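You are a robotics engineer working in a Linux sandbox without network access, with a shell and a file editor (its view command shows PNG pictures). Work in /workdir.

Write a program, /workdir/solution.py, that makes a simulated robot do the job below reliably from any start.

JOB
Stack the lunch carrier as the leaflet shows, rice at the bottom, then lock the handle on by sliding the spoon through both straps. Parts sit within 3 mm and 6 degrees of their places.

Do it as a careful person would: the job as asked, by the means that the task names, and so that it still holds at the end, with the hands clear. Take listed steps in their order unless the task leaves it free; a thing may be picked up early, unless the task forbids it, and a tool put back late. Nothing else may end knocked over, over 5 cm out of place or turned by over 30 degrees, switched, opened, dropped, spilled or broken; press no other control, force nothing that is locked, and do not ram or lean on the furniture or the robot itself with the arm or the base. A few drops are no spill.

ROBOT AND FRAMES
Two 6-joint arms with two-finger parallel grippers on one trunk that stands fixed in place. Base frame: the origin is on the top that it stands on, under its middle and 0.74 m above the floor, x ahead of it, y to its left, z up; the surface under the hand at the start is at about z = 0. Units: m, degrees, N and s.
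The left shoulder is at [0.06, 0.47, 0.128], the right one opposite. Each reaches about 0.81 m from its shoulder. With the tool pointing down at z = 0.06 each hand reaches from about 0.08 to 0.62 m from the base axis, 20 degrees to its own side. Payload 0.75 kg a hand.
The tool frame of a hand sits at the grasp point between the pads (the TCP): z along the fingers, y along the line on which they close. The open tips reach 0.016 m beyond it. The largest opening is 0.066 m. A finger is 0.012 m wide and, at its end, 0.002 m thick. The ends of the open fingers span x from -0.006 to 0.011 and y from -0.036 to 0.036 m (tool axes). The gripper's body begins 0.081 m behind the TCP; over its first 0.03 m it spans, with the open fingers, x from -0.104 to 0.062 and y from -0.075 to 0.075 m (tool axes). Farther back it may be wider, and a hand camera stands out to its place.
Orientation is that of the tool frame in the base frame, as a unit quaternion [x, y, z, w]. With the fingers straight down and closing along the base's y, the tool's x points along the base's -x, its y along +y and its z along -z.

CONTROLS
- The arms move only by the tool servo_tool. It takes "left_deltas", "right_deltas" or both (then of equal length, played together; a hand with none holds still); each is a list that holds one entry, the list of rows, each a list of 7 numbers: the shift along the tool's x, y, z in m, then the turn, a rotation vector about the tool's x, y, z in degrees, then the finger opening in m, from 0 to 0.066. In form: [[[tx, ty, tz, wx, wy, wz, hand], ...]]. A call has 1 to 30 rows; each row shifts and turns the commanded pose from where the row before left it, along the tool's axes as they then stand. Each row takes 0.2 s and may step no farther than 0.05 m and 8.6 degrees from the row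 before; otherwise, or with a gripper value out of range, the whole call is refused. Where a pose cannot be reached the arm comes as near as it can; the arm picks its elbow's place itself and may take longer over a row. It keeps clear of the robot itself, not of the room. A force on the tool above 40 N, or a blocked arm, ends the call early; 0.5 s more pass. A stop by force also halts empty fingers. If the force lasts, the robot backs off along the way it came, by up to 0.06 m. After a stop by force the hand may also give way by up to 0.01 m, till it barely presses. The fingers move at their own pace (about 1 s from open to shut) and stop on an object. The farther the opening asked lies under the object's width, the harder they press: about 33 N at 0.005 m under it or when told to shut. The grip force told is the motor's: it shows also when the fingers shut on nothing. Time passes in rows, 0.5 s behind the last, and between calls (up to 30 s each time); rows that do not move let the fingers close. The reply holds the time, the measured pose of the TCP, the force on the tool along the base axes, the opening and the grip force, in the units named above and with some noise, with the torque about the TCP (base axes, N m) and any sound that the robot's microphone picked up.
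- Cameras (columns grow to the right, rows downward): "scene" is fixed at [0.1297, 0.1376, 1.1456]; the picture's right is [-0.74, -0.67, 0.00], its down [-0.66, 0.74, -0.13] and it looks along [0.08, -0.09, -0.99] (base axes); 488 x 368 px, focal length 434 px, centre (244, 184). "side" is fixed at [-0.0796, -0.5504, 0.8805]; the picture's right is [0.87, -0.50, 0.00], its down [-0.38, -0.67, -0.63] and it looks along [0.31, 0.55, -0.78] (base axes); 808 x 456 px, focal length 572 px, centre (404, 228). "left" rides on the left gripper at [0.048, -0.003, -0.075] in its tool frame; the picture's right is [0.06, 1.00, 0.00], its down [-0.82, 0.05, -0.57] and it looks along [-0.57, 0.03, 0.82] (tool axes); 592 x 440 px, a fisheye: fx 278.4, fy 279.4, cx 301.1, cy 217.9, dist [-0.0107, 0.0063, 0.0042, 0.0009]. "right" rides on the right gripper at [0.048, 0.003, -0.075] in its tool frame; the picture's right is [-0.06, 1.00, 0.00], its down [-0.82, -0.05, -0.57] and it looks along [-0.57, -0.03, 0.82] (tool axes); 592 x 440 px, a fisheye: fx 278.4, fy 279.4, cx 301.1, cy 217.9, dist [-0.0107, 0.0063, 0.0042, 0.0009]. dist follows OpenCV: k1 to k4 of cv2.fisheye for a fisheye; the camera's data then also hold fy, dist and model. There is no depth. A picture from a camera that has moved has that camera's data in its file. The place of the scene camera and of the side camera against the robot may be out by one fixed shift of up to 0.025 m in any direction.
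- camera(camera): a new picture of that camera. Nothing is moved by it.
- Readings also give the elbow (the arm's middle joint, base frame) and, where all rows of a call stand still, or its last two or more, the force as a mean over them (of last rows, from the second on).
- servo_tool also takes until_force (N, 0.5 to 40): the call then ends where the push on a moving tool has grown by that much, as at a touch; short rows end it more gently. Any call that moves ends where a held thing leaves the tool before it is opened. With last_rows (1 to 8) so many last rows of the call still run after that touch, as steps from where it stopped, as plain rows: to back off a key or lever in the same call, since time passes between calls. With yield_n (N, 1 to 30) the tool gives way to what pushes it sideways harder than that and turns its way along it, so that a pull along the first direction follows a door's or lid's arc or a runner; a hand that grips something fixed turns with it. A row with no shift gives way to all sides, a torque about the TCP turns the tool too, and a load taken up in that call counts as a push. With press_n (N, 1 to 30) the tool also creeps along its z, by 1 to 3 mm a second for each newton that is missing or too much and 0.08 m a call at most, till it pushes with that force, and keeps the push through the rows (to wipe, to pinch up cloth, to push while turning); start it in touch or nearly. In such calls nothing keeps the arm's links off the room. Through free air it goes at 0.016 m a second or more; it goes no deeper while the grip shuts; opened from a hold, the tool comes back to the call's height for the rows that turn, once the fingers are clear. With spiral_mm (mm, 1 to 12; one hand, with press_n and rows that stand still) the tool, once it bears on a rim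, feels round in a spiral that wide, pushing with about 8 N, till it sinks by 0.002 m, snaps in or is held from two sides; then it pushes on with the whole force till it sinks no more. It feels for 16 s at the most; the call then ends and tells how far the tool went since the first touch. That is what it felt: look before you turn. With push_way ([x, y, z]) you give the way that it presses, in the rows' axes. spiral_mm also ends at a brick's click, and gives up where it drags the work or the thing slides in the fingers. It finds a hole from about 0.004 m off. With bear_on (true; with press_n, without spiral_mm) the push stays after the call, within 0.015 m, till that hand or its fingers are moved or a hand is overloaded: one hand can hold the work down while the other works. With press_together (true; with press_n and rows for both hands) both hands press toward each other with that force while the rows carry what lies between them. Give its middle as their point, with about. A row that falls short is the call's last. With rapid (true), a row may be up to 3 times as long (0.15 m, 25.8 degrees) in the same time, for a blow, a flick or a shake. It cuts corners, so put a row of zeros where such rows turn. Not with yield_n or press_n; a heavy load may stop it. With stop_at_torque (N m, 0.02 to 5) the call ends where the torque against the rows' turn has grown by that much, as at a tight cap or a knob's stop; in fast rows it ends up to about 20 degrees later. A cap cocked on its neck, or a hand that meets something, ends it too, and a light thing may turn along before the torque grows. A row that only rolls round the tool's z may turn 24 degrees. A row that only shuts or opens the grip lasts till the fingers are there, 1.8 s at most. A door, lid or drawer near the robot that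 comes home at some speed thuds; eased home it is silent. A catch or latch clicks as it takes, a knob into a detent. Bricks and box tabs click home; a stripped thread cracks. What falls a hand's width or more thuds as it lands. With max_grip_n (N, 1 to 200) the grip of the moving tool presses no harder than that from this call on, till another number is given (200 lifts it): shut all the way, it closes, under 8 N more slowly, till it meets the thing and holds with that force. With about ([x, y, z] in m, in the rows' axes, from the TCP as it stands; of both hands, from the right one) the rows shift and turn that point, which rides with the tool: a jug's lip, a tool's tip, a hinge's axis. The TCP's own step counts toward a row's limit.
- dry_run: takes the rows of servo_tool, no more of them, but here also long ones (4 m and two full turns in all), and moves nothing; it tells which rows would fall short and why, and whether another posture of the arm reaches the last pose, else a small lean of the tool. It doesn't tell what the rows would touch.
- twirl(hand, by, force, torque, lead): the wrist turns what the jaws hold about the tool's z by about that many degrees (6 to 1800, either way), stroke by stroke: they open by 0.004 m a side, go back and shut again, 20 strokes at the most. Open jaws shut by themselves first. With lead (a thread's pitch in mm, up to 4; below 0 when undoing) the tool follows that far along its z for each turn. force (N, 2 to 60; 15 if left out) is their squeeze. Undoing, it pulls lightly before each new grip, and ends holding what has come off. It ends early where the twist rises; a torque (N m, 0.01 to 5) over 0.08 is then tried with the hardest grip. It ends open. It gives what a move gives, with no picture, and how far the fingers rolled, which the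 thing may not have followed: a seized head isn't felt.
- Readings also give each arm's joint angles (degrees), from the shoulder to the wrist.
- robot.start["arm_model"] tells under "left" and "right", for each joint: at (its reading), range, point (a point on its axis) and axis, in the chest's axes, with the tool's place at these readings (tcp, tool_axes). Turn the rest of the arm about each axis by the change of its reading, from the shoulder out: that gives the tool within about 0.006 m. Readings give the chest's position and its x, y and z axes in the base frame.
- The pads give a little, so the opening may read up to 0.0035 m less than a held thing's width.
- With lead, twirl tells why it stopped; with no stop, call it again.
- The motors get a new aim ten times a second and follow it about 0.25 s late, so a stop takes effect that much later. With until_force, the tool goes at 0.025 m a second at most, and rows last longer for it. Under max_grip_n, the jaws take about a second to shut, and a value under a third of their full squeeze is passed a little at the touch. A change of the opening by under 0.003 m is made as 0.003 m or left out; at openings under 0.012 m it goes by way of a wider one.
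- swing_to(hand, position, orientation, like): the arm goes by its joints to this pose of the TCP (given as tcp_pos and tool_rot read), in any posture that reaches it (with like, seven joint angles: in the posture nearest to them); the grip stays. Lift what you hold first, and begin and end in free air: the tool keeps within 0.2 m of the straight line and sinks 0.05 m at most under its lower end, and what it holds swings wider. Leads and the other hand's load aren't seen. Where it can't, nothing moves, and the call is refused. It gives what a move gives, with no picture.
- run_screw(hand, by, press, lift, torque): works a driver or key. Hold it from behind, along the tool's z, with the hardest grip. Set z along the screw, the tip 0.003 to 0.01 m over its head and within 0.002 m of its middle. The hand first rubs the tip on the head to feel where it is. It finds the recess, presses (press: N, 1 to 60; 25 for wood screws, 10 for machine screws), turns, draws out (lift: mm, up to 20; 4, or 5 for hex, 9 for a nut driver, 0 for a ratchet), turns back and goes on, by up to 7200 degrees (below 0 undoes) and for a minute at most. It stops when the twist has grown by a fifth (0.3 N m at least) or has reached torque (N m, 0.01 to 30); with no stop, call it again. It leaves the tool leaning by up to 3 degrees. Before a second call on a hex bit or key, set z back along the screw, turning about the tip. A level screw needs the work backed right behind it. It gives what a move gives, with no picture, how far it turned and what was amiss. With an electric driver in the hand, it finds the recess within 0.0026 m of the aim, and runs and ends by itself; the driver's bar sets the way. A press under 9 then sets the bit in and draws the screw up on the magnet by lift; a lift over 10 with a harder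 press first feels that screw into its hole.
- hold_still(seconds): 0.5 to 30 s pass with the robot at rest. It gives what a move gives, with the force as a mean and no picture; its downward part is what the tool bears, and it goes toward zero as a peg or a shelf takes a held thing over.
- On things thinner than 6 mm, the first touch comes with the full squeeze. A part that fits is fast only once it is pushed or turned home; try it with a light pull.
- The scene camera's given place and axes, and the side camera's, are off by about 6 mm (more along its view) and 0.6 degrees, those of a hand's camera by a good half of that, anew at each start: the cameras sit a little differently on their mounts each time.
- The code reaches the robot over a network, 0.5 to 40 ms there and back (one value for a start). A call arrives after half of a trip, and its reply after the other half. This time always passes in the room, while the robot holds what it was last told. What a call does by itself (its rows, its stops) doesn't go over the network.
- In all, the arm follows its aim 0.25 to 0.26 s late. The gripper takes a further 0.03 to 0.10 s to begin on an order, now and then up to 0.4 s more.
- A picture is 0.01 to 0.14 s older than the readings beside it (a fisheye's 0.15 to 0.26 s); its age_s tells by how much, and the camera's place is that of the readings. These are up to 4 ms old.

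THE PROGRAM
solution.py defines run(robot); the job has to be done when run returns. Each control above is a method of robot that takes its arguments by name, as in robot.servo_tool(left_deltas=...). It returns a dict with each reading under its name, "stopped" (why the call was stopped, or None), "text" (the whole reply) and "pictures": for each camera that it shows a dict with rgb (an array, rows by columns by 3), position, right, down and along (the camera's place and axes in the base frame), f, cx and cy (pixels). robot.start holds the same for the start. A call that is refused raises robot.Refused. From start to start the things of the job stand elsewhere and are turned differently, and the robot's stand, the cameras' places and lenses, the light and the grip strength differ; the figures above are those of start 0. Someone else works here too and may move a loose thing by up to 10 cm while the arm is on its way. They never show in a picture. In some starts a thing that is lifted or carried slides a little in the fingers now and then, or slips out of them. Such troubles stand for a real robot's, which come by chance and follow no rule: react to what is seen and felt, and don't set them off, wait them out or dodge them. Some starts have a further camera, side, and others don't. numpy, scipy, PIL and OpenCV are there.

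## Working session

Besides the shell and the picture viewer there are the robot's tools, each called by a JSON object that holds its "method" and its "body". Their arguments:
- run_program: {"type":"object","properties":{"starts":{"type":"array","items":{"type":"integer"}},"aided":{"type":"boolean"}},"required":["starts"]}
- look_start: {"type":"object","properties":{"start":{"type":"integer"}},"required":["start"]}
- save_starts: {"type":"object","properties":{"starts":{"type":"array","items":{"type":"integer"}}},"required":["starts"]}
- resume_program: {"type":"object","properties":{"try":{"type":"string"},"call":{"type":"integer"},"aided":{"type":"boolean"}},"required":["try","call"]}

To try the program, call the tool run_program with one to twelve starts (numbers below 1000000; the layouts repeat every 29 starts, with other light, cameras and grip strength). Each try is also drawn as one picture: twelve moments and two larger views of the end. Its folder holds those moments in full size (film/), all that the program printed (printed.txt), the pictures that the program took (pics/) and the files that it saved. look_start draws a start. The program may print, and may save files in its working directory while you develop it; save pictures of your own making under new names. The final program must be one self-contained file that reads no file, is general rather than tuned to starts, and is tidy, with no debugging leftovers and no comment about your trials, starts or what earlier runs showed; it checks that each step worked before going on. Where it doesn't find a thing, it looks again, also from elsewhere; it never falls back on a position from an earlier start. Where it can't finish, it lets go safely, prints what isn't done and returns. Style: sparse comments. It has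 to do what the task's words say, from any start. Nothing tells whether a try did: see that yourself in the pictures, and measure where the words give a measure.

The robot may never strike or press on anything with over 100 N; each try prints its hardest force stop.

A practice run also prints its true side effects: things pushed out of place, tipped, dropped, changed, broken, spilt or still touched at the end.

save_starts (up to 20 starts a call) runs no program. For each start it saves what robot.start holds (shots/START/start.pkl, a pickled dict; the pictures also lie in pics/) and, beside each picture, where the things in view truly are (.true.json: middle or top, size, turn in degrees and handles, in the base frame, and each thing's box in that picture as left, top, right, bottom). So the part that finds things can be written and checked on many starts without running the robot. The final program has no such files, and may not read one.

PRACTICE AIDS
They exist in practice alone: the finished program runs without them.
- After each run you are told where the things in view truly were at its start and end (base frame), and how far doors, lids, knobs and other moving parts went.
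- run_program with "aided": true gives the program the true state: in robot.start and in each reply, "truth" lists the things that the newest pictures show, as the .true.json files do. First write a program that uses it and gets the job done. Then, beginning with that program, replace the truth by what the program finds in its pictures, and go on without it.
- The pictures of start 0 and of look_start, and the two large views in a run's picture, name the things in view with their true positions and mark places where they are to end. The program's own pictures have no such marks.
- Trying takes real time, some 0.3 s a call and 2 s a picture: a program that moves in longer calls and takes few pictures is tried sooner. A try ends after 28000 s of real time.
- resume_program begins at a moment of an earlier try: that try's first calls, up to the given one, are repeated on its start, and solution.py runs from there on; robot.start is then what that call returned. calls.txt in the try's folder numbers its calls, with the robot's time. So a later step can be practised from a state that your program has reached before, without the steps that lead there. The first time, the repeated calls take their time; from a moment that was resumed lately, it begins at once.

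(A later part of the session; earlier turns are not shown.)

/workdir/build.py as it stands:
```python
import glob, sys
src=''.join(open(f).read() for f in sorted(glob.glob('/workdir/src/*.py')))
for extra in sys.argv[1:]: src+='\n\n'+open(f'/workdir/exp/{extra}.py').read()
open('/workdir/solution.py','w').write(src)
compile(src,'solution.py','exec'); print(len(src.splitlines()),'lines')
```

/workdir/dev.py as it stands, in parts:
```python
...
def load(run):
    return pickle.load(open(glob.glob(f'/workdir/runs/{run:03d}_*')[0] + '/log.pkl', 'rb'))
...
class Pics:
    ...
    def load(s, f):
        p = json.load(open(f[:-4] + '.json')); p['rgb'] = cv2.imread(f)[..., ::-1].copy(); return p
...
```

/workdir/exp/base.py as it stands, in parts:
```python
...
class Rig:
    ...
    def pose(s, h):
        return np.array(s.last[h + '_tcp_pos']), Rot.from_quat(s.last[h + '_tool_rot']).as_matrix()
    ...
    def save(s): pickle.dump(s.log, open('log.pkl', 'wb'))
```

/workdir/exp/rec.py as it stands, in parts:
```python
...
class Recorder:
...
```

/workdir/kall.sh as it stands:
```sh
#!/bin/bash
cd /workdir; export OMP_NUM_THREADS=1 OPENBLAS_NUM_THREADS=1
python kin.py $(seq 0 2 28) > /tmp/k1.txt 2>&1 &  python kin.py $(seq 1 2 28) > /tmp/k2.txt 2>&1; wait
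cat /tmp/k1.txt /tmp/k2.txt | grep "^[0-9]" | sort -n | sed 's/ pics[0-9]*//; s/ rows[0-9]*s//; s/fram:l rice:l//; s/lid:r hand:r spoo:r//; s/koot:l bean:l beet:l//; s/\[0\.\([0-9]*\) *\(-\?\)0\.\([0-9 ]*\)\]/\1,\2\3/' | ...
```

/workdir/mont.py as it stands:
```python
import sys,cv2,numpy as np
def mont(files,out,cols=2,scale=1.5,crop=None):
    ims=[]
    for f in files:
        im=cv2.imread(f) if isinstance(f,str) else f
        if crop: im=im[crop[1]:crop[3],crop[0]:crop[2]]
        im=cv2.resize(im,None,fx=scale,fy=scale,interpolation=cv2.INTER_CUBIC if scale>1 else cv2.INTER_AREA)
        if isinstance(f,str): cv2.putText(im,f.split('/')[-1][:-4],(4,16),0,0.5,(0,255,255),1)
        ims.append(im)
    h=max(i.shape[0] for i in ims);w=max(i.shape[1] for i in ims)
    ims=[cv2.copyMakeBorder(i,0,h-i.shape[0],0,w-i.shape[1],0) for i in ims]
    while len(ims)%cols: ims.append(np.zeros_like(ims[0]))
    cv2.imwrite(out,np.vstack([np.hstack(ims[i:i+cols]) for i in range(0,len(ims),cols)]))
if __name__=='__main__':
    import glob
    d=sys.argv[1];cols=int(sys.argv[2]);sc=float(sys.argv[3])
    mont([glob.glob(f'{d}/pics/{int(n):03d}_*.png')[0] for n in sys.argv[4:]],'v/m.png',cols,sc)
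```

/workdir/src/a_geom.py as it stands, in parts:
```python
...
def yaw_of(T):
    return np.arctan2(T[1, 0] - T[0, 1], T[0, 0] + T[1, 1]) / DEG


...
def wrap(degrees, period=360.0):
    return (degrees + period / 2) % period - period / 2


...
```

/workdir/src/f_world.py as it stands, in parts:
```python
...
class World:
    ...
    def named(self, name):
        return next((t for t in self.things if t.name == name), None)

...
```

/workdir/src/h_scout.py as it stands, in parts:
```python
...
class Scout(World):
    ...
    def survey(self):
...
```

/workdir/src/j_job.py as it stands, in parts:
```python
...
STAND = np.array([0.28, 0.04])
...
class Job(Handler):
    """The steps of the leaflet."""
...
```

```bash
cd /workdir && cat src/f_world.py && cat kin.py && cat exp/log.py exp/rec.py; ls runs | tail -15
```

```text
# Kept clear of: the robot's own pole and arm bases, and the table's far side.
POLE = mm([(0, 0, 25, 58)] + [(-0.45 * z, 0, z, 36) for z in range(70, 500, 45)])
BASES = mm([(60, y, z, r) for y in (-470, 470) for z, r in ((25, 88), (115, 60))])
FAR_SIDE = Shape([Piece(mm(np.vstack([block((500, 800), (-210, 370), [0]), block((630, 800), (-210, 370), [270])])))])
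FIT_ERROR = np.diag(spread(0.35, 0.25) ** 2)


class World:
    """The arms and the things, with the means to look at them and to move among them."""

    def __init__(self, robot):
        self.robot, self.belief, self.rng = robot, Belief(), np.random.default_rng(0)
        self.things, self.floor = [], 0.0
        self.arms = self.left, self.right = Arm(self, 'left'), Arm(self, 'right')

    def other(self, arm):
        return self.right if arm is self.left else self.left

    def add(self, name, shape, T, sigma):
        self.things.append(Node(self.belief, None, T, sigma, shape, name))
        return self.things[-1]

    def named(self, name):
        return next((t for t in self.things if t.name == name), None)

    @contextmanager
    def above(self, floor):
        """Keeps the arms above a height while it is not known what stands on the table."""
        before, self.floor = self.floor, floor
        try:
            yield
        finally:
            self.floor = before

    def picture(self, arm):
        view = View(self.robot.camera(camera=arm.side)['pictures'][arm.side])
        arm.stands_at(view.T @ inv(arm.mount))
        view.arm, view.reading = arm, arm.reading
        view.balls = self.other(arm).balls(self.other(arm).q)[2:]
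        arm.fingers.shape = finger_shape(arm.opening)
        if arm.asked == OPEN:
            self.see(view, arm.fingers)
        view.T = arm.camera.pose()
        view.clear[view.silhouette(arm.fingers.shape, arm.tool.pose(), 4)] = 0
        view.maps = {}
        return view

    def screen(self, view, thing):
        view.screens = [(t.shape, t.pose()) for t in self.things if t is not thing and t.shape is not BOARD]

    def compare(self, view, thing):
        """A thing's best fit in a picture, with the slopes and the covariance of its pose against the camera."""
        T, camera = thing.pose(), view.arm.camera
        view.T = camera.pose()
        self.screen(view, thing)
        H = thing.slopes(T[:3, 3]) - camera.slopes(T[:3, 3])
        about = lever(-T[:3, :3] @ thing.shape.middle)
        covariance = H @ self.belief.P @ H.T + about @ FIT_ERROR @ about.T
        return locate(view, thing.shape, T, covariance), H, covariance

    def see(self, view, thing, need=0.3, slack=None, about=None):
        """Fits a thing in a picture and tells the filter; with slack the thing may have moved."""
        fit, H, covariance = self.compare(view, thing)
        fit.jumped = False
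        if slack is not None and fit.extent >= 25:
            steady = self.belief.P.copy()
            thing.loosen(slack, about)
            loose = self.compare(view, thing)
            if loose[0].extent >= 25 and loose[0].share > max(need, 1.12 * fit.share + 0.02):
                fit, H, covariance = loose
                fit.jumped = True
            else:
                self.belief.P = steady
        note('see', view, thing, fit)
        fit.good = fit.extent >= 25 and fit.share >= need
        if fit.good:
            about = lever(thing.pose()[:3, 3] - fit.centre)
            damp = np.linalg.inv(np.eye(6) + fit.information @ about @ FIT_ERROR @ about.T)
            pull = (fit.information + np.linalg.inv(covariance)) @ fit.shift
            self.belief.update(H, damp @ fit.information, damp @ pull)
        return fit

    def room(self, arm, q, ignore=None, opening=None, keep_off=()):
        """How near the arm and its load come to anything, for many postures."""
        balls = arm.balls(q, opening)[:, :-4]
        if arm.held:
            load = moved(arm.true_links(q)[-1] @ arm.tool.local @ arm.held.local, arm.held.shape.balls)
            balls = np.concatenate([balls, load], 1)
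        points, radii = balls[..., :3], balls[..., 3]
        nearest = points[..., 2] - self.floor
        others = np.vstack([POLE, BASES, self.other(arm).balls(self.other(arm).q), *keep_off])
        apart = np.linalg.norm(points[..., None, :] - others[:, :3], axis=-1) - others[:, 3]
        nearest = np.minimum(nearest, apart.min(-1) - 0.015)
        nearest = np.minimum(nearest, FAR_SIDE.distance(points) + 0.02)
        for thing in self.things:
            if thing is not arm.held and thing is not ignore:
                local = carry(inv(thing.pose()), points)
                near = np.linalg.norm(local - thing.shape.middle, axis=-1) < thing.shape.radius + 0.08
                if near.any():
                    nearest[near] = np.minimum(nearest[near], thing.shape.distance(local[near]))
        return (nearest - radii).min(1)

    def travel(self, arm, goal):
        path = Route(self, arm, goal).postures(0.025 if arm.held else 0.04)
        if path is None:
            raise Trouble(f'the {arm.side} arm has no free way')
        arm.play(path)


class Route:
    """A free way to a pose, in arcs about the shoulder that keep a load level."""

    def __init__(self, world, arm, goal):
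        self.world, self.arm = world, arm
        self.upright = pose(R=(arm.held.local if arm.held else inv(DOWN))[:3, :3])
        self.ends = a, b = np.array([self.coordinates(arm.tool.pose()), self.coordinates(goal)])
        q = np.array([arm.q, arm.joints(goal)])
        roll = q[1, 5] - q[0, 5]
        b[6] = a[6] - roll + wrap(b[6] - a[6] + roll, 2 * np.pi)
        self.rooms, self.spare = world.room(arm, q) - 0.002, min(0, leeway(q).min() - 1)

    def coordinates(self, T):
        """Bearing, radius and height, then lean and twist."""
        d, level = T[:3, 3] - self.arm.shoulder * (1, 1, 0), T @ self.upright
        waist, yaw = np.arctan2(d[1], d[0]), yaw_of(level) * DEG
        lean = rotvec((hinge(2, -waist) @ level @ hinge(2, waist - yaw))[:3, :3])
        return np.r_[waist, np.hypot(d[0], d[1]), d[2], lean, yaw - waist]

    def joints(self, c):
        T = np.tile(np.eye(4), (len(c), 1, 1))
        T[:, :3, :3], T[:, 0, 3], T[:, 2, 3] = spin(c[:, 3:6]), c[:, 1], c[:, 2]
        return self.arm.joints(pose(self.arm.shoulder * (1, 1, 0)) @ hinge(2, c[:, 0]) @ T @ hinge(2, c[:, 6]) @ inv(self.upright))

    @staticmethod
    def length(c, d):
        return np.linalg.norm((c - d) * (0.4, 1, 1, 0.12, 0.12, 0.12, 0.06), axis=-1)

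    def tolls(self, c):
        """What a metre costs at each place: more near things, and without limit where the arm cannot be."""
        q = self.joints(c)
        room = self.world.room(self.arm, q)
        least = np.minimum(0.012, (self.rooms + 0.02 * self.length(c[:, None], self.ends)).min(1))
        return np.where((leeway(q) >= self.spare) & (room >= least), 1 + (np.maximum(0, 0.03 - room) / 0.008) ** 2, np.inf)

    def cost(self, c, d):
        places = np.linspace(c, d, int(self.length(c, d) / 0.008) + 3)
        smooth = np.abs(np.diff(self.joints(places), axis=0)).max() < 25 * DEG
        return (self.length(c, d) + 0.02) * self.tolls(places).mean() if smooth else np.inf

    def search(self, count):
        rng, (a, b) = self.world.rng, self.ends
        places = between(a, b, rng.uniform(-0.6, 1.6, count).clip(0, 1))
        places[:, 3:6] *= rng.uniform(0, 3, (count, 1)).clip(0, 1)
        places[:, :3] += rng.normal(0, (0.15, 0.04, 0.05), (count, 3)) * (rng.random((count, 3)) < 0.5)
        places[:, 1:3] = np.where(rng.random((count, 2)) < 0.5, places[:, 1:3], rng.uniform((0.22, 0.09), (0.46, 0.36), (count, 2)))
        places = np.vstack([a, b, places[self.tolls(places) < 2.5]])
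        lengths = self.length(places[:, None], places) + 0.02
        costs, known, doubt = lengths.copy(), np.eye(len(places), dtype=bool), np.zeros(len(places))
        for _ in range(2 * count):
            way = shortest(costs * (1 + lengths / 0.1) + ~known * (doubt + doubt[:, None]))
            legs = [(i, j) for i, j in zip(way, way[1:]) if not known[i, j]]
            for i, j in legs or combinations(way, 2):
                costs[i, j] = costs[j, i] = self.cost(places[i], places[j])
                known[i, j] = known[j, i] = True
                doubt[[i, j]] += 0.05 * np.isinf(costs[i, j])
            if not legs:
                return places[shortest(np.where(known, costs, np.inf))]
        return []

    def postures(self, pace):
        """One posture a row, coming to rest at each corner; None where no way is found."""
        way = self.ends if self.cost(*self.ends) < 1.3 * self.length(*self.ends) + 0.05 else []
        for count in (200, 600):
            way = way if len(way) else self.search(count)
        legs = [between(c, d, eased(int(1.57 * max(self.length(c, d), 0.2 * np.abs(c - d)[3:].max()) / pace) + 2))
                for c, d in zip(way, way[1:])]
        return self.joints(np.vstack(legs)) if legs else None


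def between(a, b, t):
    return a + t[:, None] * (b - a)


def shortest(costs):
    """The nodes on the cheapest way from node 0 to node 1."""
    total, before = dijkstra(costs, indices=1, return_predecessors=True)
    way = [0] if np.isfinite(total[0]) else []
    while way and way[-1] != 1:
        way.append(before[way[-1]])
    return way
from dev import *
import dev, traceback
class Fake:
    Refused=RuntimeError
    def __init__(s,n):
        s.start=pickle.load(open(f'shots/{n}/start.pkl','rb')); s.r=dict(s.start); s.r['stopped']=None; s.rows=0; s.job=None; s.worst=1; s.truth={}
        for f in glob.glob(f'shots/{n}/pics/*.true.json'):
            j=json.load(open(f))
            for t in (j if isinstance(j,list) else j['things']): s.truth[t['name']+('' if 'board' not in t['name'] else ' L' if t['centre'][1]>0 else ' R')]=t
    def servo_tool(s,**kw):
        side='left' if 'left_deltas' in kw else 'right'; rows=kw[side+'_deltas'][0]
        T=pose(s.r[side+'_tcp_pos'],Rotation.from_quat(s.r[side+'_tool_rot']).as_matrix())
        for r in rows: T=T@pose(r[:3],spin(np.array(r[3:6])*DEG))
        s.rows+=len(rows)+2.5
        s.r[side+'_tcp_pos'],s.r[side+'_tool_rot']=T[:3,3],Rotation.from_matrix(T[:3,:3]).as_quat()
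        o=rows[-1][6]; s.r[side+'_opening']=o if o>0 else .028 if s.job.handled.shape is SPOON else np.mean(WIDTHS[s.job.handled.shape])
        return s.r
Lag.expect=lambda s,t: np.zeros(6)
Lag.learn=lambda s,t,l: None
class OK: good=True; jumped=False; share=.6; extent=200; surprise=0; shift=np.zeros(6); found=np.ones(3)*50; shown=np.ones(3)*80
class KJob(Job):
    def picture(s,arm):
        s.pics+=1; v=arm.blank; v.arm=arm; v.T=arm.camera.pose(); return v
    def see(s,view,thing,*a,**k): return OK
    def find_again(s,thing): thing.put(None,s.was[thing.name],BUILT)
    def take(s,arm,thing,g): s.was={thing.name:thing.pose()}; return super().take(arm,thing,g)
    def survey(s):
        s.pics=0; s.robot.job=s
        for a in s.arms: a.grip(OPEN); a.glide(pointing((*a.tool.pose()[:2,3],.3),0,20,bearing(a.tool.pose()[:3,3]-a.shoulder)))
        for n in SHAPES:
            k={'board':'board L','other board':'board R'}.get(n,n); c=[t for m,t in s.robot.truth.items() if k in m]
            if not c: raise KeyError(n)
            T=true_pose(c[0])
            if n==s.robot.shove: T=pose(s.robot.by)@T
            s.add(n,SHAPES[n],T,BUILT)
NOWAY=[]
_p=Route.postures
def postures(s,pace):
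    t=time.time(); p=_p(s,pace)
    if p is not None:
        r=s.world.room(s.arm,p)
        if r.min()<min(r[0],r[-1],.016)-.003: dev.note(f'tight{r.min()*1000:.0f}')
    else: dev.note("noway"); NOWAY.append((s,s.arm.q.copy(),s.joints(s.ends)))
    if time.time()-t>4: dev.note(f'slow{time.time()-t:.0f}')
    return p
Route.postures=postures
def one(n,shove=None,by=None,verbose=False):
    log=[]
    def note(*a):
        if a[0]=='TROUBLE' and sum('TROUBLE' in l for l in log)>1: raise KeyError
        if a[0] in('rel','see','gripped','move','centred'): return
        log.append(f'{a[1][:4]}:{a[2][0]}' if a[0]=='take' and not verbose else ' '.join(map(str,a)))
    dev.note=note; r=Fake(n); r.shove,r.by=shove,by; t=time.time(); j=KJob(r)
    try: j.do(); j.leave(); res='ok' if j.stacked==8 else 'FAIL'
    except Exception as e: res='FAIL '+repr(e)+' '+'>'.join(f.name for f in traceback.extract_tb(e.__traceback__)[2:])
    F=j.named('frame')
    print(n,res,f'{time.time()-t:.0f}s rows{r.rows*.2:.0f}s pics{j.pics}',F and F.pose()[:2,3].round(2),('\n' if verbose else ' ').join(log[1:]),flush=True); return j
if __name__=='__main__':
    for n in sys.argv[1:]: one(int(n))
import os, sys, traceback
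LOG = open('log.txt', 'w'); REC = []; MOVES = []; HV = []; JOB = []
def tilt_of(T): return np.arccos(np.clip(T[2, 2], -1, 1)) / DEG
_init = Job.__init__
def init(s, r): _init(s, r); JOB.append(s)
Job.__init__ = init
def truth_of(name):
    c = [t for k, t in REC[0].truth.items() if name in k]
    return c[0] if len(c) == 1 else None
def note(*a):
    if not REC: return
    r = REC[0]; s = ' '.join(map(str, a)) if a[0] not in ('see', 'move') else ''
    if a[0] == 'move':
        arm, before, path, way, free = a[1:]
        MOVES.append(dict(n=r.n, side=arm.side, before=before, goal=path[-1], rows=len(path), way=way, free=free, q=arm.q, cmd=posture(arm.shoulder, arm.command), held=arm.held and arm.held.name, text=r.last['text'], force=r.last[arm.side + '_wrist_force']))
        return
    if a[0] == 'see':
        v, t, f = a[1:]
        if t.name == 'fingers' and f.share > .45: return
        s = f"  {v.arm.side[0]}#{v.__dict__.setdefault('n', r.n)} {t.name} s{f.share:.2f} e{f.extent:.0f} u{f.surprise:.0f} d{np.linalg.norm(f.shift[:3])*1000:.1f}/{np.linalg.norm(f.shift[3:])/DEG:.1f}{' JUMP' if f.jumped else ''}"
        v.__dict__.setdefault('fits', []).append((t.shape, f.T, v.T, list(v.screens)))
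        if v.n == r.n: draw(v)
        if False:
            HV.append(dict(n=r.n, side=v.arm.side, T=v.T, f=v.f, c=v.c, k=v.k, image=cv2.imencode('.png', v.image.round().clip(0, 255).astype(np.uint8))[1], clear=cv2.imencode('.png', v.clear)[1], balls=v.balls,
                           things={x.name: x.pose() for x in JOB[0].things}, fit=f.T, held=t.parent is JOB[0].right.tool, truth=truth_of('handle'), frame=truth_of('frame'), stacked=JOB[0].stacked))
    elif a[0] == 'rel':
        t, fr = a[1:]; u, w = truth_of(t.name), truth_of('frame'); E = inv(levelled(fr.pose())) @ t.pose()
        h = u['size'][2] / 2 - (0.0043 if t.shape is SPOON else 0) if u else 0
        s = f"REL {t.name} est {(carry(E, (0, 0, h)) * 1000).round(1).tolist()} y{wrap(yaw_of(E), 180):.1f} t{tilt_of(E):.1f}"
        if u and w:
            F = flat(*w['centre'][:2], 0, yaw_of(fr.pose()) + wrap(w['yaw'] - yaw_of(fr.pose()), 180))
            s += f" true {(carry(inv(F), u['centre']) * 1000).round(1).tolist()} y{wrap(u['yaw'] - w['yaw'], 180):.0f} t{u['tilt']} frame t{w['tilt']} err{((fr.pose()[:2, 3] - w['centre'][:2]) * 1000).round().tolist()}"
    LOG.write((s if a[0] == 'see' else f'[{r.n} {r.last["time_s"] if r.__dict__.get("last") else 0:.0f}s] ' + s).replace(', ', ',') + '\n'); LOG.flush()
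def draw(v):
    im = cv2.resize(np.ascontiguousarray(v.image[..., ::-1].clip(0, 255).astype(np.uint8)), None, fx=2, fy=2, interpolation=cv2.INTER_CUBIC); keep = v.T, v.screens
    for shape, T, v.T, v.screens in v.fits:
        for x, y in (v.pixels(carry(T, v.outline(shape, T, 4.0)[:, :3])) + .5) * 2 - .5:
            cv2.circle(im, (int(x * 16), int(y * 16)), 14, (0, 255, 255), -1, cv2.LINE_AA, 4)
    v.T, v.screens = keep; cv2.imwrite(f'fit_{v.n:03d}.jpg', im)
class Counter(Recorder):
    def __getattr__(s, name):
        def call(**kw):
            r = getattr(s.robot, name)(**kw); s.n += 1; s.note(r)
            if name != 'camera': s.last = r
            if r.get('stopped'): note('STOP', r['stopped'])
            return r
        return call
_run = run
def run(robot):
    REC.append(Counter(robot)); t0 = time.time()
    try: _run(REC[0])
    except Exception: note(traceback.format_exc()); print(traceback.format_exc()[-600:])
    pickle.dump(MOVES, open('moves.pkl', 'wb')); pickle.dump({k: v for k, v in robot.start.items() if k != 'pictures'}, open('start.pkl', 'wb'))
    note('end real', round(time.time() - t0), 'cpu', round(time.process_time()))
import pickle, time
np.set_printoptions(precision=4, suppress=True, linewidth=200)
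class Recorder:
    def __init__(s, robot):
        s.robot = robot; s.start = robot.start; s.Refused = robot.Refused; s.calls = []; s.truth = {}; s.n = 0
        s.note(robot.start)
    def note(s, r):
        for t in r.get('truth', []): s.truth[t['name'] + ('' if 'board' not in t['name'] else ' L' if t['centre'][1] > 0 else ' R')] = t
    def __getattr__(s, name):
        def call(**kw):
            r = getattr(s.robot, name)(**kw); s.n += 1; s.note(r); s.last = r if name != 'camera' else s.__dict__.get('last')
            k = dict(r)
            if r.get('pictures'): k['pictures'] = {c: dict(p, rgb=cv2.imencode('.png', p['rgb'])[1]) for c, p in r['pictures'].items()}
            s.calls.append((name, kw, k)); return r
        return call
    def save(s): pickle.dump({'start': s.start, 'calls': s.calls}, open('rec.pkl', 'wb'))
035_start2944
035_start2947
035_start2948
036_start2957
036_start2958
036_start2959
036_start2960
036_start2961
036_start2962
036_start2963
036_start2964
036_start2965
036_start2966
036_start2967
036_start2968
```

```bash
cd /workdir && export OMP_NUM_THREADS=1 OPENBLAS_NUM_THREADS=1; cat dev.py; ls runs/036_start2966 runs/036_start2966/pics | head -60; cat runs/036_start2966/printed.txt; ./kall.sh
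```

```text
import glob, pickle, json, time, sys
import numpy as np
np.set_printoptions(precision=4, suppress=True, linewidth=200)
for _f in sorted(glob.glob('/workdir/src/*.py')): exec(compile(open(_f).read(), _f, 'exec'))
from mont import mont
def tilt_of(T): return np.arccos(np.clip(T[2, 2], -1, 1)) / DEG
def overlay(view, items, k=2, box=None, colour=(0, 255, 255), step=3.0):
    im = cv2.resize(np.ascontiguousarray(view.image[..., ::-1].clip(0,255).astype(np.uint8)), None, fx=k, fy=k, interpolation=cv2.INTER_CUBIC)
    for it in items:
        shape, T = it[:2]; col = it[2] if len(it) > 2 else colour
        P = view.outline(shape, T, step)[:, :3]
        for u, v in (view.pixels(carry(T, P)) + .5) * k - .5:
            cv2.circle(im, (int(u * 16), int(v * 16)), 12 if k < 4 else 20, col, -1, cv2.LINE_AA, 4)
    if box is not None:
        x0, y0, x1, y1 = (np.array(box).clip(0) * k).astype(int); im = im[y0:y1, x0:x1]
    return im
def crop_of(view, shape, T, m=12):
    uv = view.pixels(carry(T, view.outline(shape, T)[:, :3])); return np.r_[uv.min(0) - m, uv.max(0) + m]
SPOON_Z = 0.0043
def true_pose(t):
    n = t['name']; x, y, z = t['centre']
    z0 = z - t['size'][2] / 2
    if 'board' in n: z0 = 0
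    if 'spoon' in n: z0 += SPOON_Z
    return flat(x, y, z0, t['yaw'])
def shape_of(n):
    return TIER if 'tier' in n else FRAME if 'frame' in n else LID if 'lid' in n else HANDLE if 'handle' in n else SPOON if 'spoon' in n else BOARD if 'board' in n else None
def things(truth): return {t['name']: t for t in truth}
def load(run):
    return pickle.load(open(glob.glob(f'/workdir/runs/{run:03d}_*')[0] + '/log.pkl', 'rb'))
def dark_mask(view):
    g = cv2.GaussianBlur(view.rgb.astype(np.float32), (0, 0), 1.5)
    m = ((g.max(2) < 70) & (g.max(2) - g.min(2) < 16)).astype(np.uint8); m[:140] = 0
    m = cv2.morphologyEx(m, cv2.MORPH_OPEN, np.ones((7, 7)))
    view.clear[cv2.dilate(m, np.ones((7, 7))) > 0] = 0
def loadd(d): return pickle.load(open(f'/workdir/runs/{d}/log.pkl', 'rb'))

def unpack(r):
    r = dict(r)
    if r.get('pictures'): r['pictures'] = {c: dict(p, rgb=cv2.imdecode(p['rgb'], 1)) for c, p in r['pictures'].items()}
    return r
class Replay:
    Refused = RuntimeError
    def __init__(s, d):
        R = pickle.load(open(f'/workdir/runs/{d}/rec.pkl', 'rb')); s.start, s.calls, s.n = R['start'], R['calls'], 0
        s.truth = {}; s.note(s.start)
    def note(s, r):
        for t in r.get('truth', []): s.truth[t['name'] + ('' if 'board' not in t['name'] else ' L' if t['centre'][1] > 0 else ' R')] = t
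    def __getattr__(s, name):
        def call(**kw):
            if name != 'camera' and s.calls[s.n][0] == 'camera': return s.last
            while s.calls[s.n][0] != name: s.n += 1
            r = unpack(s.calls[s.n][2]); s.n += 1; s.note(r)
            if name != 'camera': s.last = r
            return r
        return call
from scipy.spatial import cKDTree
from scipy.optimize import least_squares
import inspect
def fitshape(fn, names, data, rounds=4, sigma=spread(5, 3), fixed={}, prior=2.0):
    """data: list of [view, T, args]"""
    sig = inspect.signature(fn).parameters; sigma0 = sigma
    p0 = np.array([fixed.get(n, sig[n].default if n in sig else inspect.signature(pot_shape).parameters[n].default) for n in names], float); p = p0.copy()
    make = lambda p, a: fn(*a, **{**fixed, **dict(zip(names, p))})
    for it in range(rounds):
        A = np.diag(np.ones(len(p)) / prior ** 2); b = -(p - p0) / prior ** 2; shares = []; cache = {}
        for d in data:
            v, T, a = d[:3]; anchor = d[3] if len(d) > 3 else T; sigma = d[4] if len(d) > 4 else sigma0
            if a not in cache: cache[a] = [make(p, a)] + [make(p + 0.2 * e, a) for e in np.eye(len(p))]
            sh = cache[a][0]
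            f = Fit(v, sh, T, anchor, np.diag(sigma ** -2.), (1.5, 1.2, 1, 1, .8)); d[1] = T = f.T; shares.append(f.share)
            o = v.outline(sh, T, 3.0)
            if len(o) < 10: continue
            uv, way, J = v.motion(o, T); off, tr = v.match(uv, way, 1.3 if it < rounds - 1 else 1.0); nrm = way[:, ::-1] * (1, -1)
            K = []
            for s2 in cache[a][1:]:
                o2 = s2.outline(carry(inv(T), v.T[:3, 3]), 0.7 / v.f[0])
                i = cKDTree(np.c_[o2[:, :3], np.abs(o2[:, 3:6]) * .003]).query(np.c_[o[:, :3], np.abs(o[:, 3:6]) * .003])[1]
                dd = o2[i, :3] - o[:, :3]; dd -= o2[i, 3:6] * (dd * o2[i, 3:6]).sum(1)[:, None]
                K.append((J[:, :3] * (dd @ T[:3, :3].T)).sum(1) * (np.linalg.norm(dd, axis=1) < .002) / 0.2)
            K = np.array(K).T; w = o[:, 6] * tr / 2
            Hj = np.linalg.inv(J.T @ (J * w[:, None]) + np.diag(sigma ** -2.)); C = K.T @ (J * w[:, None])
            A += K.T @ (K * w[:, None]) - C @ Hj @ C.T; b += K.T @ (w * off) - C @ Hj @ (J.T @ (w * off) - sigma ** -2. * gap(T, anchor))
        p = p + np.linalg.solve(A, b)
    print(fn.__name__, 'share', np.round(np.mean(shares), 3), ' '.join(f'{n}={x:.2f}±{s:.2f}' for n, x, s in zip(names, p, np.sqrt(np.diag(np.linalg.inv(A))))))
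    return dict(zip(names, p))
class Pics:
    """offline stand-in that serves a run's pictures in order"""
    Refused = RuntimeError
    def __init__(s, d):
        s.d = f'/workdir/runs/{d}'; n = int(d.split('start')[1].split('_')[0]) % 29
        s.start = pickle.load(open(f'/workdir/shots/{n}/start.pkl', 'rb'))
        s.files = [f for f in sorted(glob.glob(s.d + '/pics/*.png'), key=lambda f: int(f.split('/')[-1].split('_')[0])) if '/000_' not in f]; s.k = 0
        for c in ('left', 'right'):
            p = s.start['pictures'][c] = s.load(f'{s.d}/pics/000_{c}.png')
        try: s.start.update(pickle.load(open(s.d + '/start.pkl', 'rb')))
        except FileNotFoundError: pass
    def load(s, f):
        p = json.load(open(f[:-4] + '.json')); p['rgb'] = cv2.imread(f)[..., ::-1].copy(); return p
    def camera(s, camera): s.k += 1; return {'pictures': {camera: s.load(s.files[s.k - 1])}}
    def views(s, w, n):
        for a in w.arms: a.asked = OPEN
        return [w.picture(w.left if 'left' in s.files[s.k] else w.right) for _ in range(n)]
runs/036_start2966:
calls.txt
film.png
printed.txt
solution.py
the left hand finds no place to look from
the left hand finds no place to look from
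the left hand finds no place to look from
the left hand finds no place to look from
the left hand finds no place to look from
the left hand finds no place to look from
the left hand finds no place to look from
the left hand finds no place to look from
the left hand finds no place to look from
the left hand finds no place to look from
the left hand finds no place to look from
the left hand finds no place to look from
not in place: handle, spoon
0 ok 8s 28,06  samb:l  
1 ok 8s 28,05  samb:l  
2 ok 8s 28,04  samb:r samb:l koot:l tight13 bean:l beet:l 
3 ok 8s 28,05  samb:l  
4 ok 9s 28,05  samb:r samb:l  
5 ok 9s 28,05  samb:r samb:l  
6 ok 10s 28,04  samb:r samb:l  
7 ok 9s 27,04  samb:r samb:l  
8 ok 9s 28,05  samb:r samb:l  
9 ok 10s 28,05  samb:r samb:l  
10 ok 8s 28,06  samb:l  
11 ok 10s 28,05  samb:r samb:l  
12 ok 9s 28,06  samb:r samb:l  
13 ok 7s 28,05  samb:l  
14 ok 8s 28,07  samb:l  
15 ok 9s 28,04  samb:r samb:l  
16 ok 8s 24,1   samb:l  
17 ok 8s 28,05  samb:l  
18 ok 9s 27,04  samb:r samb:l  
19 ok 7s 28,05  samb:l  
20 ok 8s 28,08  samb:l  
21 ok 8s 28,05  samb:r samb:l  
22 ok 9s 28,05  samb:l  
23 ok 8s 28,05  samb:r samb:l  
24 ok 9s 28,05  samb:r samb:l  
25 ok 10s 28,05  samb:r samb:l  
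26 ok 8s 28,07  samb:r samb:l  
27 ok 9s 28,05  samb:r samb:l  
28 ok 9s 28,05  samb:r samb:l  ls: cannot access 'runs/036_start2966/pics': No such file or directory
```

```bash
cd /workdir && export OMP_NUM_THREADS=1 OPENBLAS_NUM_THREADS=1; head -70 runs/036_start2966/calls.txt | cut -c1-220; python - <<'E'
import json,glob
tr={}
for f in glob.glob('shots/8/pics/*.true.json'):
    j=json.load(open(f))
    for t in (j if isinstance(j,list) else j['things']): tr[t['name']+str(t['centre'][1]>0 if 'board' in t['name'] else '')]=t
for k,t in tr.items(): print(k,t['centre'],t['size'],t['yaw'])
E
```

```text
1 1.0 s servo_tool
2 2.7 s servo_tool
3 3.7 s servo_tool
4 4.8 s servo_tool
5 8.1 s servo_tool
6 8.1 s camera
7 11.5 s servo_tool
8 11.6 s camera
9 16.2 s servo_tool
10 16.3 s camera
11 18.1 s servo_tool
12 18.1 s camera
13 20.0 s servo_tool
14 20.0 s camera
15 25.1 s servo_tool
16 25.1 s camera
17 29.5 s servo_tool
18 29.6 s camera
19 34.5 s servo_tool
20 34.5 s camera
21 68.2 s servo_tool
22 68.2 s camera
23 72.2 s servo_tool
24 79.0 s servo_tool
25 80.5 s servo_tool
26 80.5 s camera
27 82.3 s servo_tool
28 84.1 s servo_tool
29 84.1 s camera
30 85.9 s servo_tool
31 87.8 s servo_tool
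32 88.9 s servo_tool
33 90.2 s servo_tool
34 92.0 s servo_tool
35 98.5 s servo_tool
36 99.2 s servo_tool
37 100.9 s servo_tool
38 102.2 s servo_tool
39 104.7 s servo_tool
40 106.1 s servo_tool
41 106.1 s camera
42 109.4 s servo_tool
43 109.4 s camera
44 111.2 s servo_tool
45 118.0 s servo_tool
46 119.5 s servo_tool
47 119.5 s camera
48 121.4 s servo_tool
49 123.7 s servo_tool
50 123.7 s camera
51 125.6 s servo_tool
52 127.3 s servo_tool
53 128.6 s servo_tool
54 130.9 s servo_tool
55 131.0 s camera
56 135.7 s servo_tool
57 135.7 s camera
58 143.8 s servo_tool
59 146.3 s servo_tool
60 147.7 s servo_tool
61 147.7 s camera
62 147.7 s camera
63 150.2 s servo_tool
64 150.2 s camera
65 150.2 s camera
66 152.4 s servo_tool
67 153.6 s servo_tool
68 153.6 s camera
69 153.6 s camera
70 159.0 s servo_tool
carrier frame [0.323, 0.075, 0.124] [0.122, 0.112, 0.248] 84.0
rice tier [0.427, 0.243, 0.031] [0.128, 0.108, 0.045] 27.0
sambar tier [0.239, -0.097, 0.031] [0.128, 0.108, 0.045] -11.0
kootu tier [0.256, 0.48, 0.031] [0.128, 0.108, 0.045] -150.0
beans tier [0.216, 0.279, 0.031] [0.128, 0.108, 0.045] -173.0
beetroot tier [0.48, 0.42, 0.03] [0.128, 0.108, 0.045] 117.0
carrier lid [0.246, -0.256, 0.02] [0.11, 0.11, 0.024] 126.0
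carrier handle [0.385, -0.115, 0.037] [0.144, 0.083, 0.058] -90.0
locking spoon [0.453, -0.223, 0.019] [0.201, 0.03, 0.008] -90.0
draining boardFalse [0.345, -0.185, 0.01] [0.31, 0.27, 0.02] -90.0
draining boardTrue [0.338, 0.345, 0.004] [0.31, 0.27, 0.008] -90.0
lunch carrier leaflet [0.633, 0.083, 0.133] [0.42, 0.193, 0.265] -91.0
```

View /workdir/runs/036_start2966/film.png

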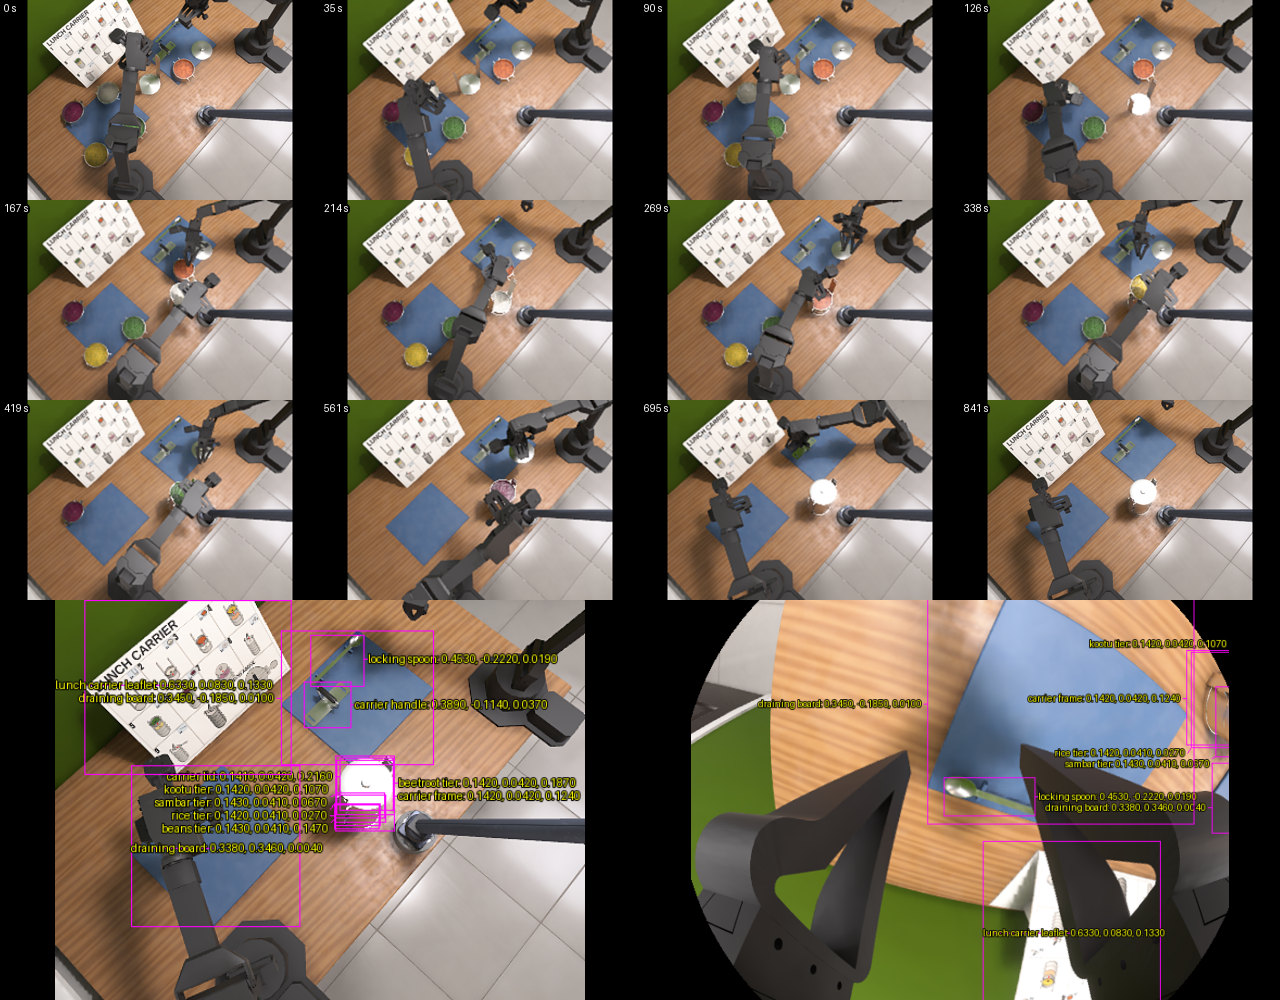

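```bash
cd /workdir && ls exp; cat > exp/boards.py <<'E'
def run(robot):
    rec = Recorder(robot); job = Job(rec)
    job.survey(); rec.save()
    for n in ('board', 'other board'):
        b = job.named(n)
        if not b:
            print(n, 'missing'); continue
        T = b.pose(); t = min((t for k, t in rec.truth.items() if 'board' in k), key=lambda t: np.linalg.norm(T[:2, 3] - t['centre'][:2]))
        print(n, ((T[:2, 3] - t['centre'][:2]) * 1000).round(), round(wrap(yaw_of(T) - t['yaw'], 180)))
    spots = job.spots(job.frame, 0.014)
    cost = np.linalg.norm((spots[:, :2] - STAND) * (0.6, 1), axis=1) + 10 * spots[:, 2]
    print('spot', spots[cost.argmin()])
E
python build.py rec boards; cat src/c_vision.py; grep -n "BOARD" src/b_shapes.py
```

```text
base.py
cam.py
droop.py
e1.py
e2.py
e3.py
e4.py
fault.py
flip.py
hyst.py
log.py
probe_near.py
rec.py
s1.py
slip.py
1902 lines


def faint(colours):
    """The squared contrast of an edge that is only half believed; less in the shade."""
    return 120 * np.minimum(1, (colours.mean(-1) + 20) / 140) ** 2


def edge_maps(image, clear):
    """For each of 12 directions, how plainly an edge of that direction runs through each pixel."""
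    gx, gy = (cv2.Sobel(image, cv2.CV_32F, *d, scale=0.125) for d in ((1, 0), (0, 1)))
    xx, xy, yy = (cv2.GaussianBlur((a * b).sum(2), (0, 0), 0.5) for a, b in ((gx, gx), (gx, gy), (gy, gy)))
    maps, floor = [], faint(cv2.blur(image, (5, 5)))
    for a in np.arange(12) * np.pi / 12:
        across = xx * float(np.cos(a) ** 2) + xy * float(np.sin(2 * a)) + yy * float(np.sin(a) ** 2)
        maps.append(across / (across + 6 * (xx + yy - across) + floor) * clear)
    return (255 * np.array(maps)).astype(np.uint8)


def widened(maps, reach):
    disc = cv2.getStructuringElement(cv2.MORPH_ELLIPSE, (2 * reach + 1,) * 2)
    return np.array([cv2.GaussianBlur(cv2.dilate(m, disc), (0, 0), 0.6 * reach) for m in maps])


def direction_bins(way):
    return np.rint(np.arctan2(way[..., 0], -way[..., 1]) * 12 / np.pi).astype(int) % 12


class View:
    """One fisheye picture with its pose T, the pixels that are clear and the things that stand in its way."""

    def __init__(self, picture):
        axes = np.array([picture['right'], picture['down'], picture['along']]).T
        self.T = pose(picture['position'], Rotation.from_matrix(axes).as_matrix())
        self.f = np.array([picture['f'], picture['fy']], float)
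        self.c = np.array([picture['cx'], picture['cy']], float) - 0.5
        self.k = [*np.array(picture['dist'], float)[::-1], 1.0]
        self.image = cv2.GaussianBlur(np.asarray(picture['rgb'], np.float32)[..., :3], (0, 0), 0.6)
        h, w = self.image.shape[:2]
        self.clear = np.zeros((h, w), np.uint8)
        self.clear[2:-2, 2:-2] = 1
        y, x = np.ogrid[:h, :w]
        self.clear[np.hypot(x - self.c[0], y - self.c[1]) > 1.03 * self.f[0]] = 0
        self.screens, self.balls = [], np.zeros((0, 4))
        self.maps = {}

    def lens(self, X):
        """Pixels of points in the camera's axes."""
        r = np.hypot(X[..., 0], X[..., 1]) + 1e-12
        t = np.minimum(np.arctan2(r, X[..., 2]), 1.5)
        return X[..., :2] * (t * np.polyval(self.k, t * t) / r)[..., None] * self.f + self.c

    def pixels(self, points):
        return self.lens(carry(inv(self.T), points))

    def index(self, uv):
        h, w = self.clear.shape
        return np.rint(uv[..., 1]).clip(0, h - 1).astype(int), np.rint(uv[..., 0]).clip(0, w - 1).astype(int)

    def sample(self, uv):
        uv = uv.astype(np.float32)
        return cv2.remap(self.image, uv[..., 0], uv[..., 1], cv2.INTER_LINEAR, borderMode=cv2.BORDER_REPLICATE)

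    def silhouette(self, shape, T, grow):
        mask = np.zeros_like(self.clear)
        for piece in shape.pieces:
            points = np.linspace(piece.ends[:, 0], piece.ends[:, 1], 8).reshape(-1, 3)
            X = carry(inv(self.T) @ T, points)
            X = X[X[:, 2] > 0]
            if len(X) > 2:
                cv2.fillConvexPoly(mask, cv2.convexHull(np.rint(self.lens(X)).astype(np.int32)), 1)
        return cv2.dilate(mask, np.ones((2 * grow + 1,) * 2, np.uint8)) > 0

    def shows(self, points):
        eye = self.T[:3, 3]
        free = self.clear[self.index(self.pixels(points))] > 0
        free &= ~behind(points, eye, self.balls)
        for shape, T in self.screens:
            near = free & behind(points, eye, np.r_[carry(T, shape.middle), shape.radius][None])
            if near.any():
                free[near] = ~shape.hides(carry(inv(T), points[near]), carry(inv(T), eye), -3e-4)
        return free

    def outline(self, shape, T, step=4.0):
        """The shape's unhidden edge points, about step pixels apart, in its own frame."""
        rows = shape.outline(carry(inv(T), self.T[:3, 3]), step / self.f[0])
        return rows[self.shows(carry(T, rows[:, :3]))]

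    def scores(self, outline, poses, reach):
        """The mean edge response within reach pixels of an outline, for many poses at once."""
        if not self.maps:
            self.maps[0] = edge_maps(self.image, self.clear)
        if reach not in self.maps:
            self.maps[reach] = widened(self.maps[0], reach)
        points, tangents, weights = outline[:, :3], outline[:, 3:6], outline[:, 6]
        seen = inv(self.T) @ poses
        X = points @ seen[:, :3, :3].transpose(0, 2, 1) + seen[:, None, :3, 3]
        uv = self.lens(X)
        way = self.lens(X + 1e-3 * tangents @ seen[:, :3, :3].transpose(0, 2, 1)) - uv
        return self.maps[reach][(direction_bins(way), *self.index(uv))] @ weights / (255 * weights.sum())

    def motion(self, outline, T):
        """An outline's pixels, its directions there, and how fast a nudge of T moves it across itself."""
        arm, R = outline[:, :3] @ T[:3, :3].T, self.T[:3, :3]
        X = (arm + T[:3, 3] - self.T[:3, 3]) @ R
        uv = self.lens(X)
        slope = np.stack([self.lens(X + 1e-5 * row) - uv for row in R], -1) / 1e-5
        way = unit(np.einsum('nij,nj->ni', slope, outline[:, 3:6] @ T[:3, :3].T))
        push = np.einsum('ni,nij->nj', way[:, ::-1] * (1, -1), slope)
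        return uv, way, np.c_[push, np.cross(arm, push)]

    def match(self, uv, way, width):
        """How far across each outline point the nearest edge lies, and how far to trust that."""
        s = np.arange(-np.ceil(2.5 * width + 2), np.ceil(2.5 * width + 2) + 0.1, 0.5)
        line = uv[:, None] + (way[:, ::-1] * (1, -1))[:, None] * s[:, None]
        before, middle, after = (self.sample(line + way[:, None] * k) for k in (-1.3, 0, 1.3))
        profile = (before + middle + after) / 3
        edge = np.linalg.norm(profile[:, 2:] - profile[:, :-2], axis=2)
        skew = np.linalg.norm(after - before, axis=2)[:, 2:-2] / 2.6
        a, b, c = edge[:, :-2], edge[:, 1:-1], edge[:, 2:]
        peak = (b > a) & (b >= c)
        at = s[2:-2] + 0.25 * (a - c) / np.minimum(a + c - 2 * b, -1e-6) * peak
        vote = b * b / (b * b + 6 * skew * skew + faint(profile[:, 2:-2])) * peak * np.exp(-0.5 * (at / width) ** 2)
        best = vote.argmax(1)[:, None]
        return np.take_along_axis(at, best, 1)[:, 0], vote.max(1) ** 2 / (vote.sum(1) + 1e-6)


def behind(points, eye, balls):
    """Which points have one of the balls (x, y, z, radius) between them and the eye."""
    rays, centres = points - eye, balls[:, :3] - eye
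    length = (rays * rays).sum(1)[:, None]
    along = rays @ centres.T
    t = (along / length).clip(0, 1)
    return ((centres * centres).sum(1) - 2 * t * along + t * t * length < balls[:, 3] ** 2).any(1)


class Fit:
    """A pose drawn onto a picture's edges, with its information and the share of its outline that was found."""

    def __init__(self, view, shape, T, prior, stiffness, widths, outline=None):
        self.information, self.share, self.extent = np.zeros((6, 6)), 0.0, 0.0
        self.found, self.shown = np.zeros((2, shape.parts))
        outline = view.outline(shape, T) if outline is None else outline
        if len(outline) >= 8:
            for width in widths:
                uv, way, J = view.motion(outline, T)
                offset, trust = view.match(uv, way, width)
                weight = outline[:, 6] * trust / (1.5 * width) ** 2
                self.information = J.T @ (J * weight[:, None])
                pull = J.T @ (weight * offset) - stiffness @ gap(T, prior)
                T = nudged(T, np.linalg.solve(self.information + stiffness, pull))
            self.found, self.shown = (np.bincount(outline[:, 7].astype(int), outline[:, 6] * w, shape.parts) for w in (trust, 1))
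            self.extent = self.shown.sum()
            self.share = self.found.sum() / self.extent
            self.centre = carry(T, np.average(outline[:, :3], 0, outline[:, 6]))
        self.T, self.shift = T, gap(T, prior)
        self.surprise = self.shift @ stiffness @ self.shift
        self.value = self.share - 0.003 * self.surprise


def scatter(T, steps):
    poses = np.tile(T, (len(steps), 1, 1))
    poses[:, :3, :3] = spin(steps[:, 3:]) @ T[:3, :3]
    poses[:, :3, 3] += steps[:, :3]
    return poses


def locate(view, shape, guess, covariance):
    """The best fit among the poses that a guess and its covariance allow."""
    rng = np.random.default_rng(0)
    stiffness = np.linalg.inv(covariance)
    outline = view.outline(shape, guess)
    if len(outline) < 8:
        return Fit(view, shape, guess, guess, stiffness, (), outline)
    J = view.motion(outline, guess)[2]
    squares, basis = eigh(J.T @ J / len(J), stiffness)
    travel = np.sqrt(squares.clip(1e-6))
    starts = [guess]
    if travel.max() > 1.2:
        coarse = rng.permutation(outline)[:130]
        reaches = (4, 2, 2, 1) if travel.max() > 5 else (2, 1)
        count = int(np.clip(20 * np.prod(np.maximum(1, 3 * travel / reaches[0])), 100, 4000))
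        steps = rng.normal(size=(count, 6)) * 1.2 * (travel > 0.5)
        for reach in reaches:
            value = view.scores(coarse, scatter(guess, steps @ basis.T), reach) - 0.003 * (steps ** 2).sum(1)
            best, rest = [], steps[np.argsort(-value)]
            while len(rest) and len(best) < 14:
                best.append(rest[0])
                rest = rest[np.linalg.norm((rest - rest[0]) * travel, axis=1) > reach]
            jitter = rng.normal(size=(len(best), 40, 6)) * np.minimum(0.6, 0.5 * reach / travel)
            jitter[:, 0] = 0
            steps = (np.array(best)[:, None] + jitter).reshape(-1, 6)
        starts += [nudged(guess, basis @ b) for b in best[:5]]
    fit = max((Fit(view, shape, T, guess, stiffness, (1.5, 1.5, 1.2, 1, 1, 0.8), outline) for T in starts), key=lambda f: f.value)
    return Fit(view, shape, fit.T, guess, stiffness, (1, 0.8, 0.8, 0.8))


def sweep(views, shape, rest, count):
    """Likely poses of a shape that lies flat at height rest, anywhere on the table that the views leave open."""
    cell, pad = 0.002, 110
    xs, ys = np.arange(0.02, 0.64, cell), np.arange(-0.56, 0.72, cell)
    grid = np.stack([*np.meshgrid(xs, ys), np.full((len(ys), len(xs)), rest + shape.level)], -1)
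    maps, clear = np.zeros((12, len(ys), len(xs)), np.float32), np.zeros((len(ys), len(xs)), np.float32)
    for view in views:
        uv, steep = view.pixels(grid), -unit(grid - view.T[:3, 3])[..., 2]
        weight = (view.open[view.index(uv)] * (steep > 0.5) * steep ** 2).astype(np.float32)
        maps += widened(edge_maps(view.sample(uv), cv2.erode(np.float32(weight > 0), None)), 1) * weight
        clear += weight
    if not clear.any():
        return []
    rows, columns = (np.flatnonzero(clear.any(axis)) for axis in (1, 0))
    window = np.s_[rows[0]:rows[-1] + 1, columns[0]:columns[-1] + 1]
    maps = np.pad((maps / 255 / np.maximum(clear, 0.25))[(slice(None), *window)], ((0, 0), (pad, pad), (pad, pad)))
    grid, clear = grid[window], np.pad(clear[window] > 0, pad)
    h, w = grid.shape[:2]

    edges = shape.outline(EZ * 10, 2e-4)
    edges = edges[(np.abs(edges[:, 2] - shape.level) < 0.004) & (np.abs(edges[:, 5]) < 0.5)]
    edges = edges[np.searchsorted(np.cumsum(edges[:, 6]), (np.arange(90) + 0.5) / 90 * edges[:, 6].sum())]
    parts = [edges[chosen] for chosen in (edges[:, 7] == 0, edges[:, 7] > 0) if chosen.sum() > 10]
    round_ = np.ptp(np.hypot(edges[:, 0], edges[:, 1])) < 0.01
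    best, best_yaw = np.zeros((h, w), np.float32), np.zeros((h, w))
    for yaw in [0] if round_ else np.arange(0, shape.period, 0.2 / shape.radius):
        R = turned(EZ, yaw)
        total = np.ones((h, w), np.float32)
        for part in parts:
            hits, seen = np.zeros((h, w), np.float32), np.zeros((h, w), np.uint8)
            offsets = np.rint(carry(R, part[:, :3])[:, :2] / cell).astype(int) + pad
            for (j, i), k in zip(offsets, direction_bins(carry(R, part[:, 3:6]))):
                hits += maps[k, i:i + h, j:j + w]
                seen += clear[i:i + h, j:j + w]
            total *= (hits / np.maximum(seen, np.float32(0.75 * len(part)))) ** (1 / len(parts))
        best_yaw[total > best] = yaw
        best = np.maximum(best, total)

    found = []
    while len(found) < count and best.max() > 0.2:
        i, j = np.unravel_index(best.argmax(), best.shape)
        best[max(0, i - 8):i + 9, max(0, j - 8):j + 9] = 0
        T = flat(*grid[i, j, :2], rest, best_yaw[i, j])
        found.append(best_turn(views, shape, T) if round_ and shape.period else T)
    return found


def best_turn(views, shape, T):
    """T, turned about its axis to where the lugs or straps are seen."""
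    poses = [T @ turned(EZ, yaw) for yaw in range(0, 180, 3)]
    sticking_out = Shape([p for p in shape.pieces if p.part > 0])
    found, shown = np.zeros((2, len(poses)))
    for view in views:
        for i, P in enumerate(poses if view.shows(carry(T, shape.balls[:, :3])).mean() > 0.2 else []):
            outline = view.outline(sticking_out, P, 5.0)
            outline = outline[~shape.pieces[0].hides(outline[:, :3], carry(inv(P), view.T[:3, 3]), 0.001)]
            if len(outline):
                found[i] += view.scores(outline, P[None], 1)[0] * outline[:, 6].sum()
                shown[i] += outline[:, 6].sum()
    return poses[int(np.argmax(found / (shown + 12)))]
161:BOARD = Shape([Piece(mm(block((-155, 155), (-135, 135), (0, 8))))], level=0.008)
```

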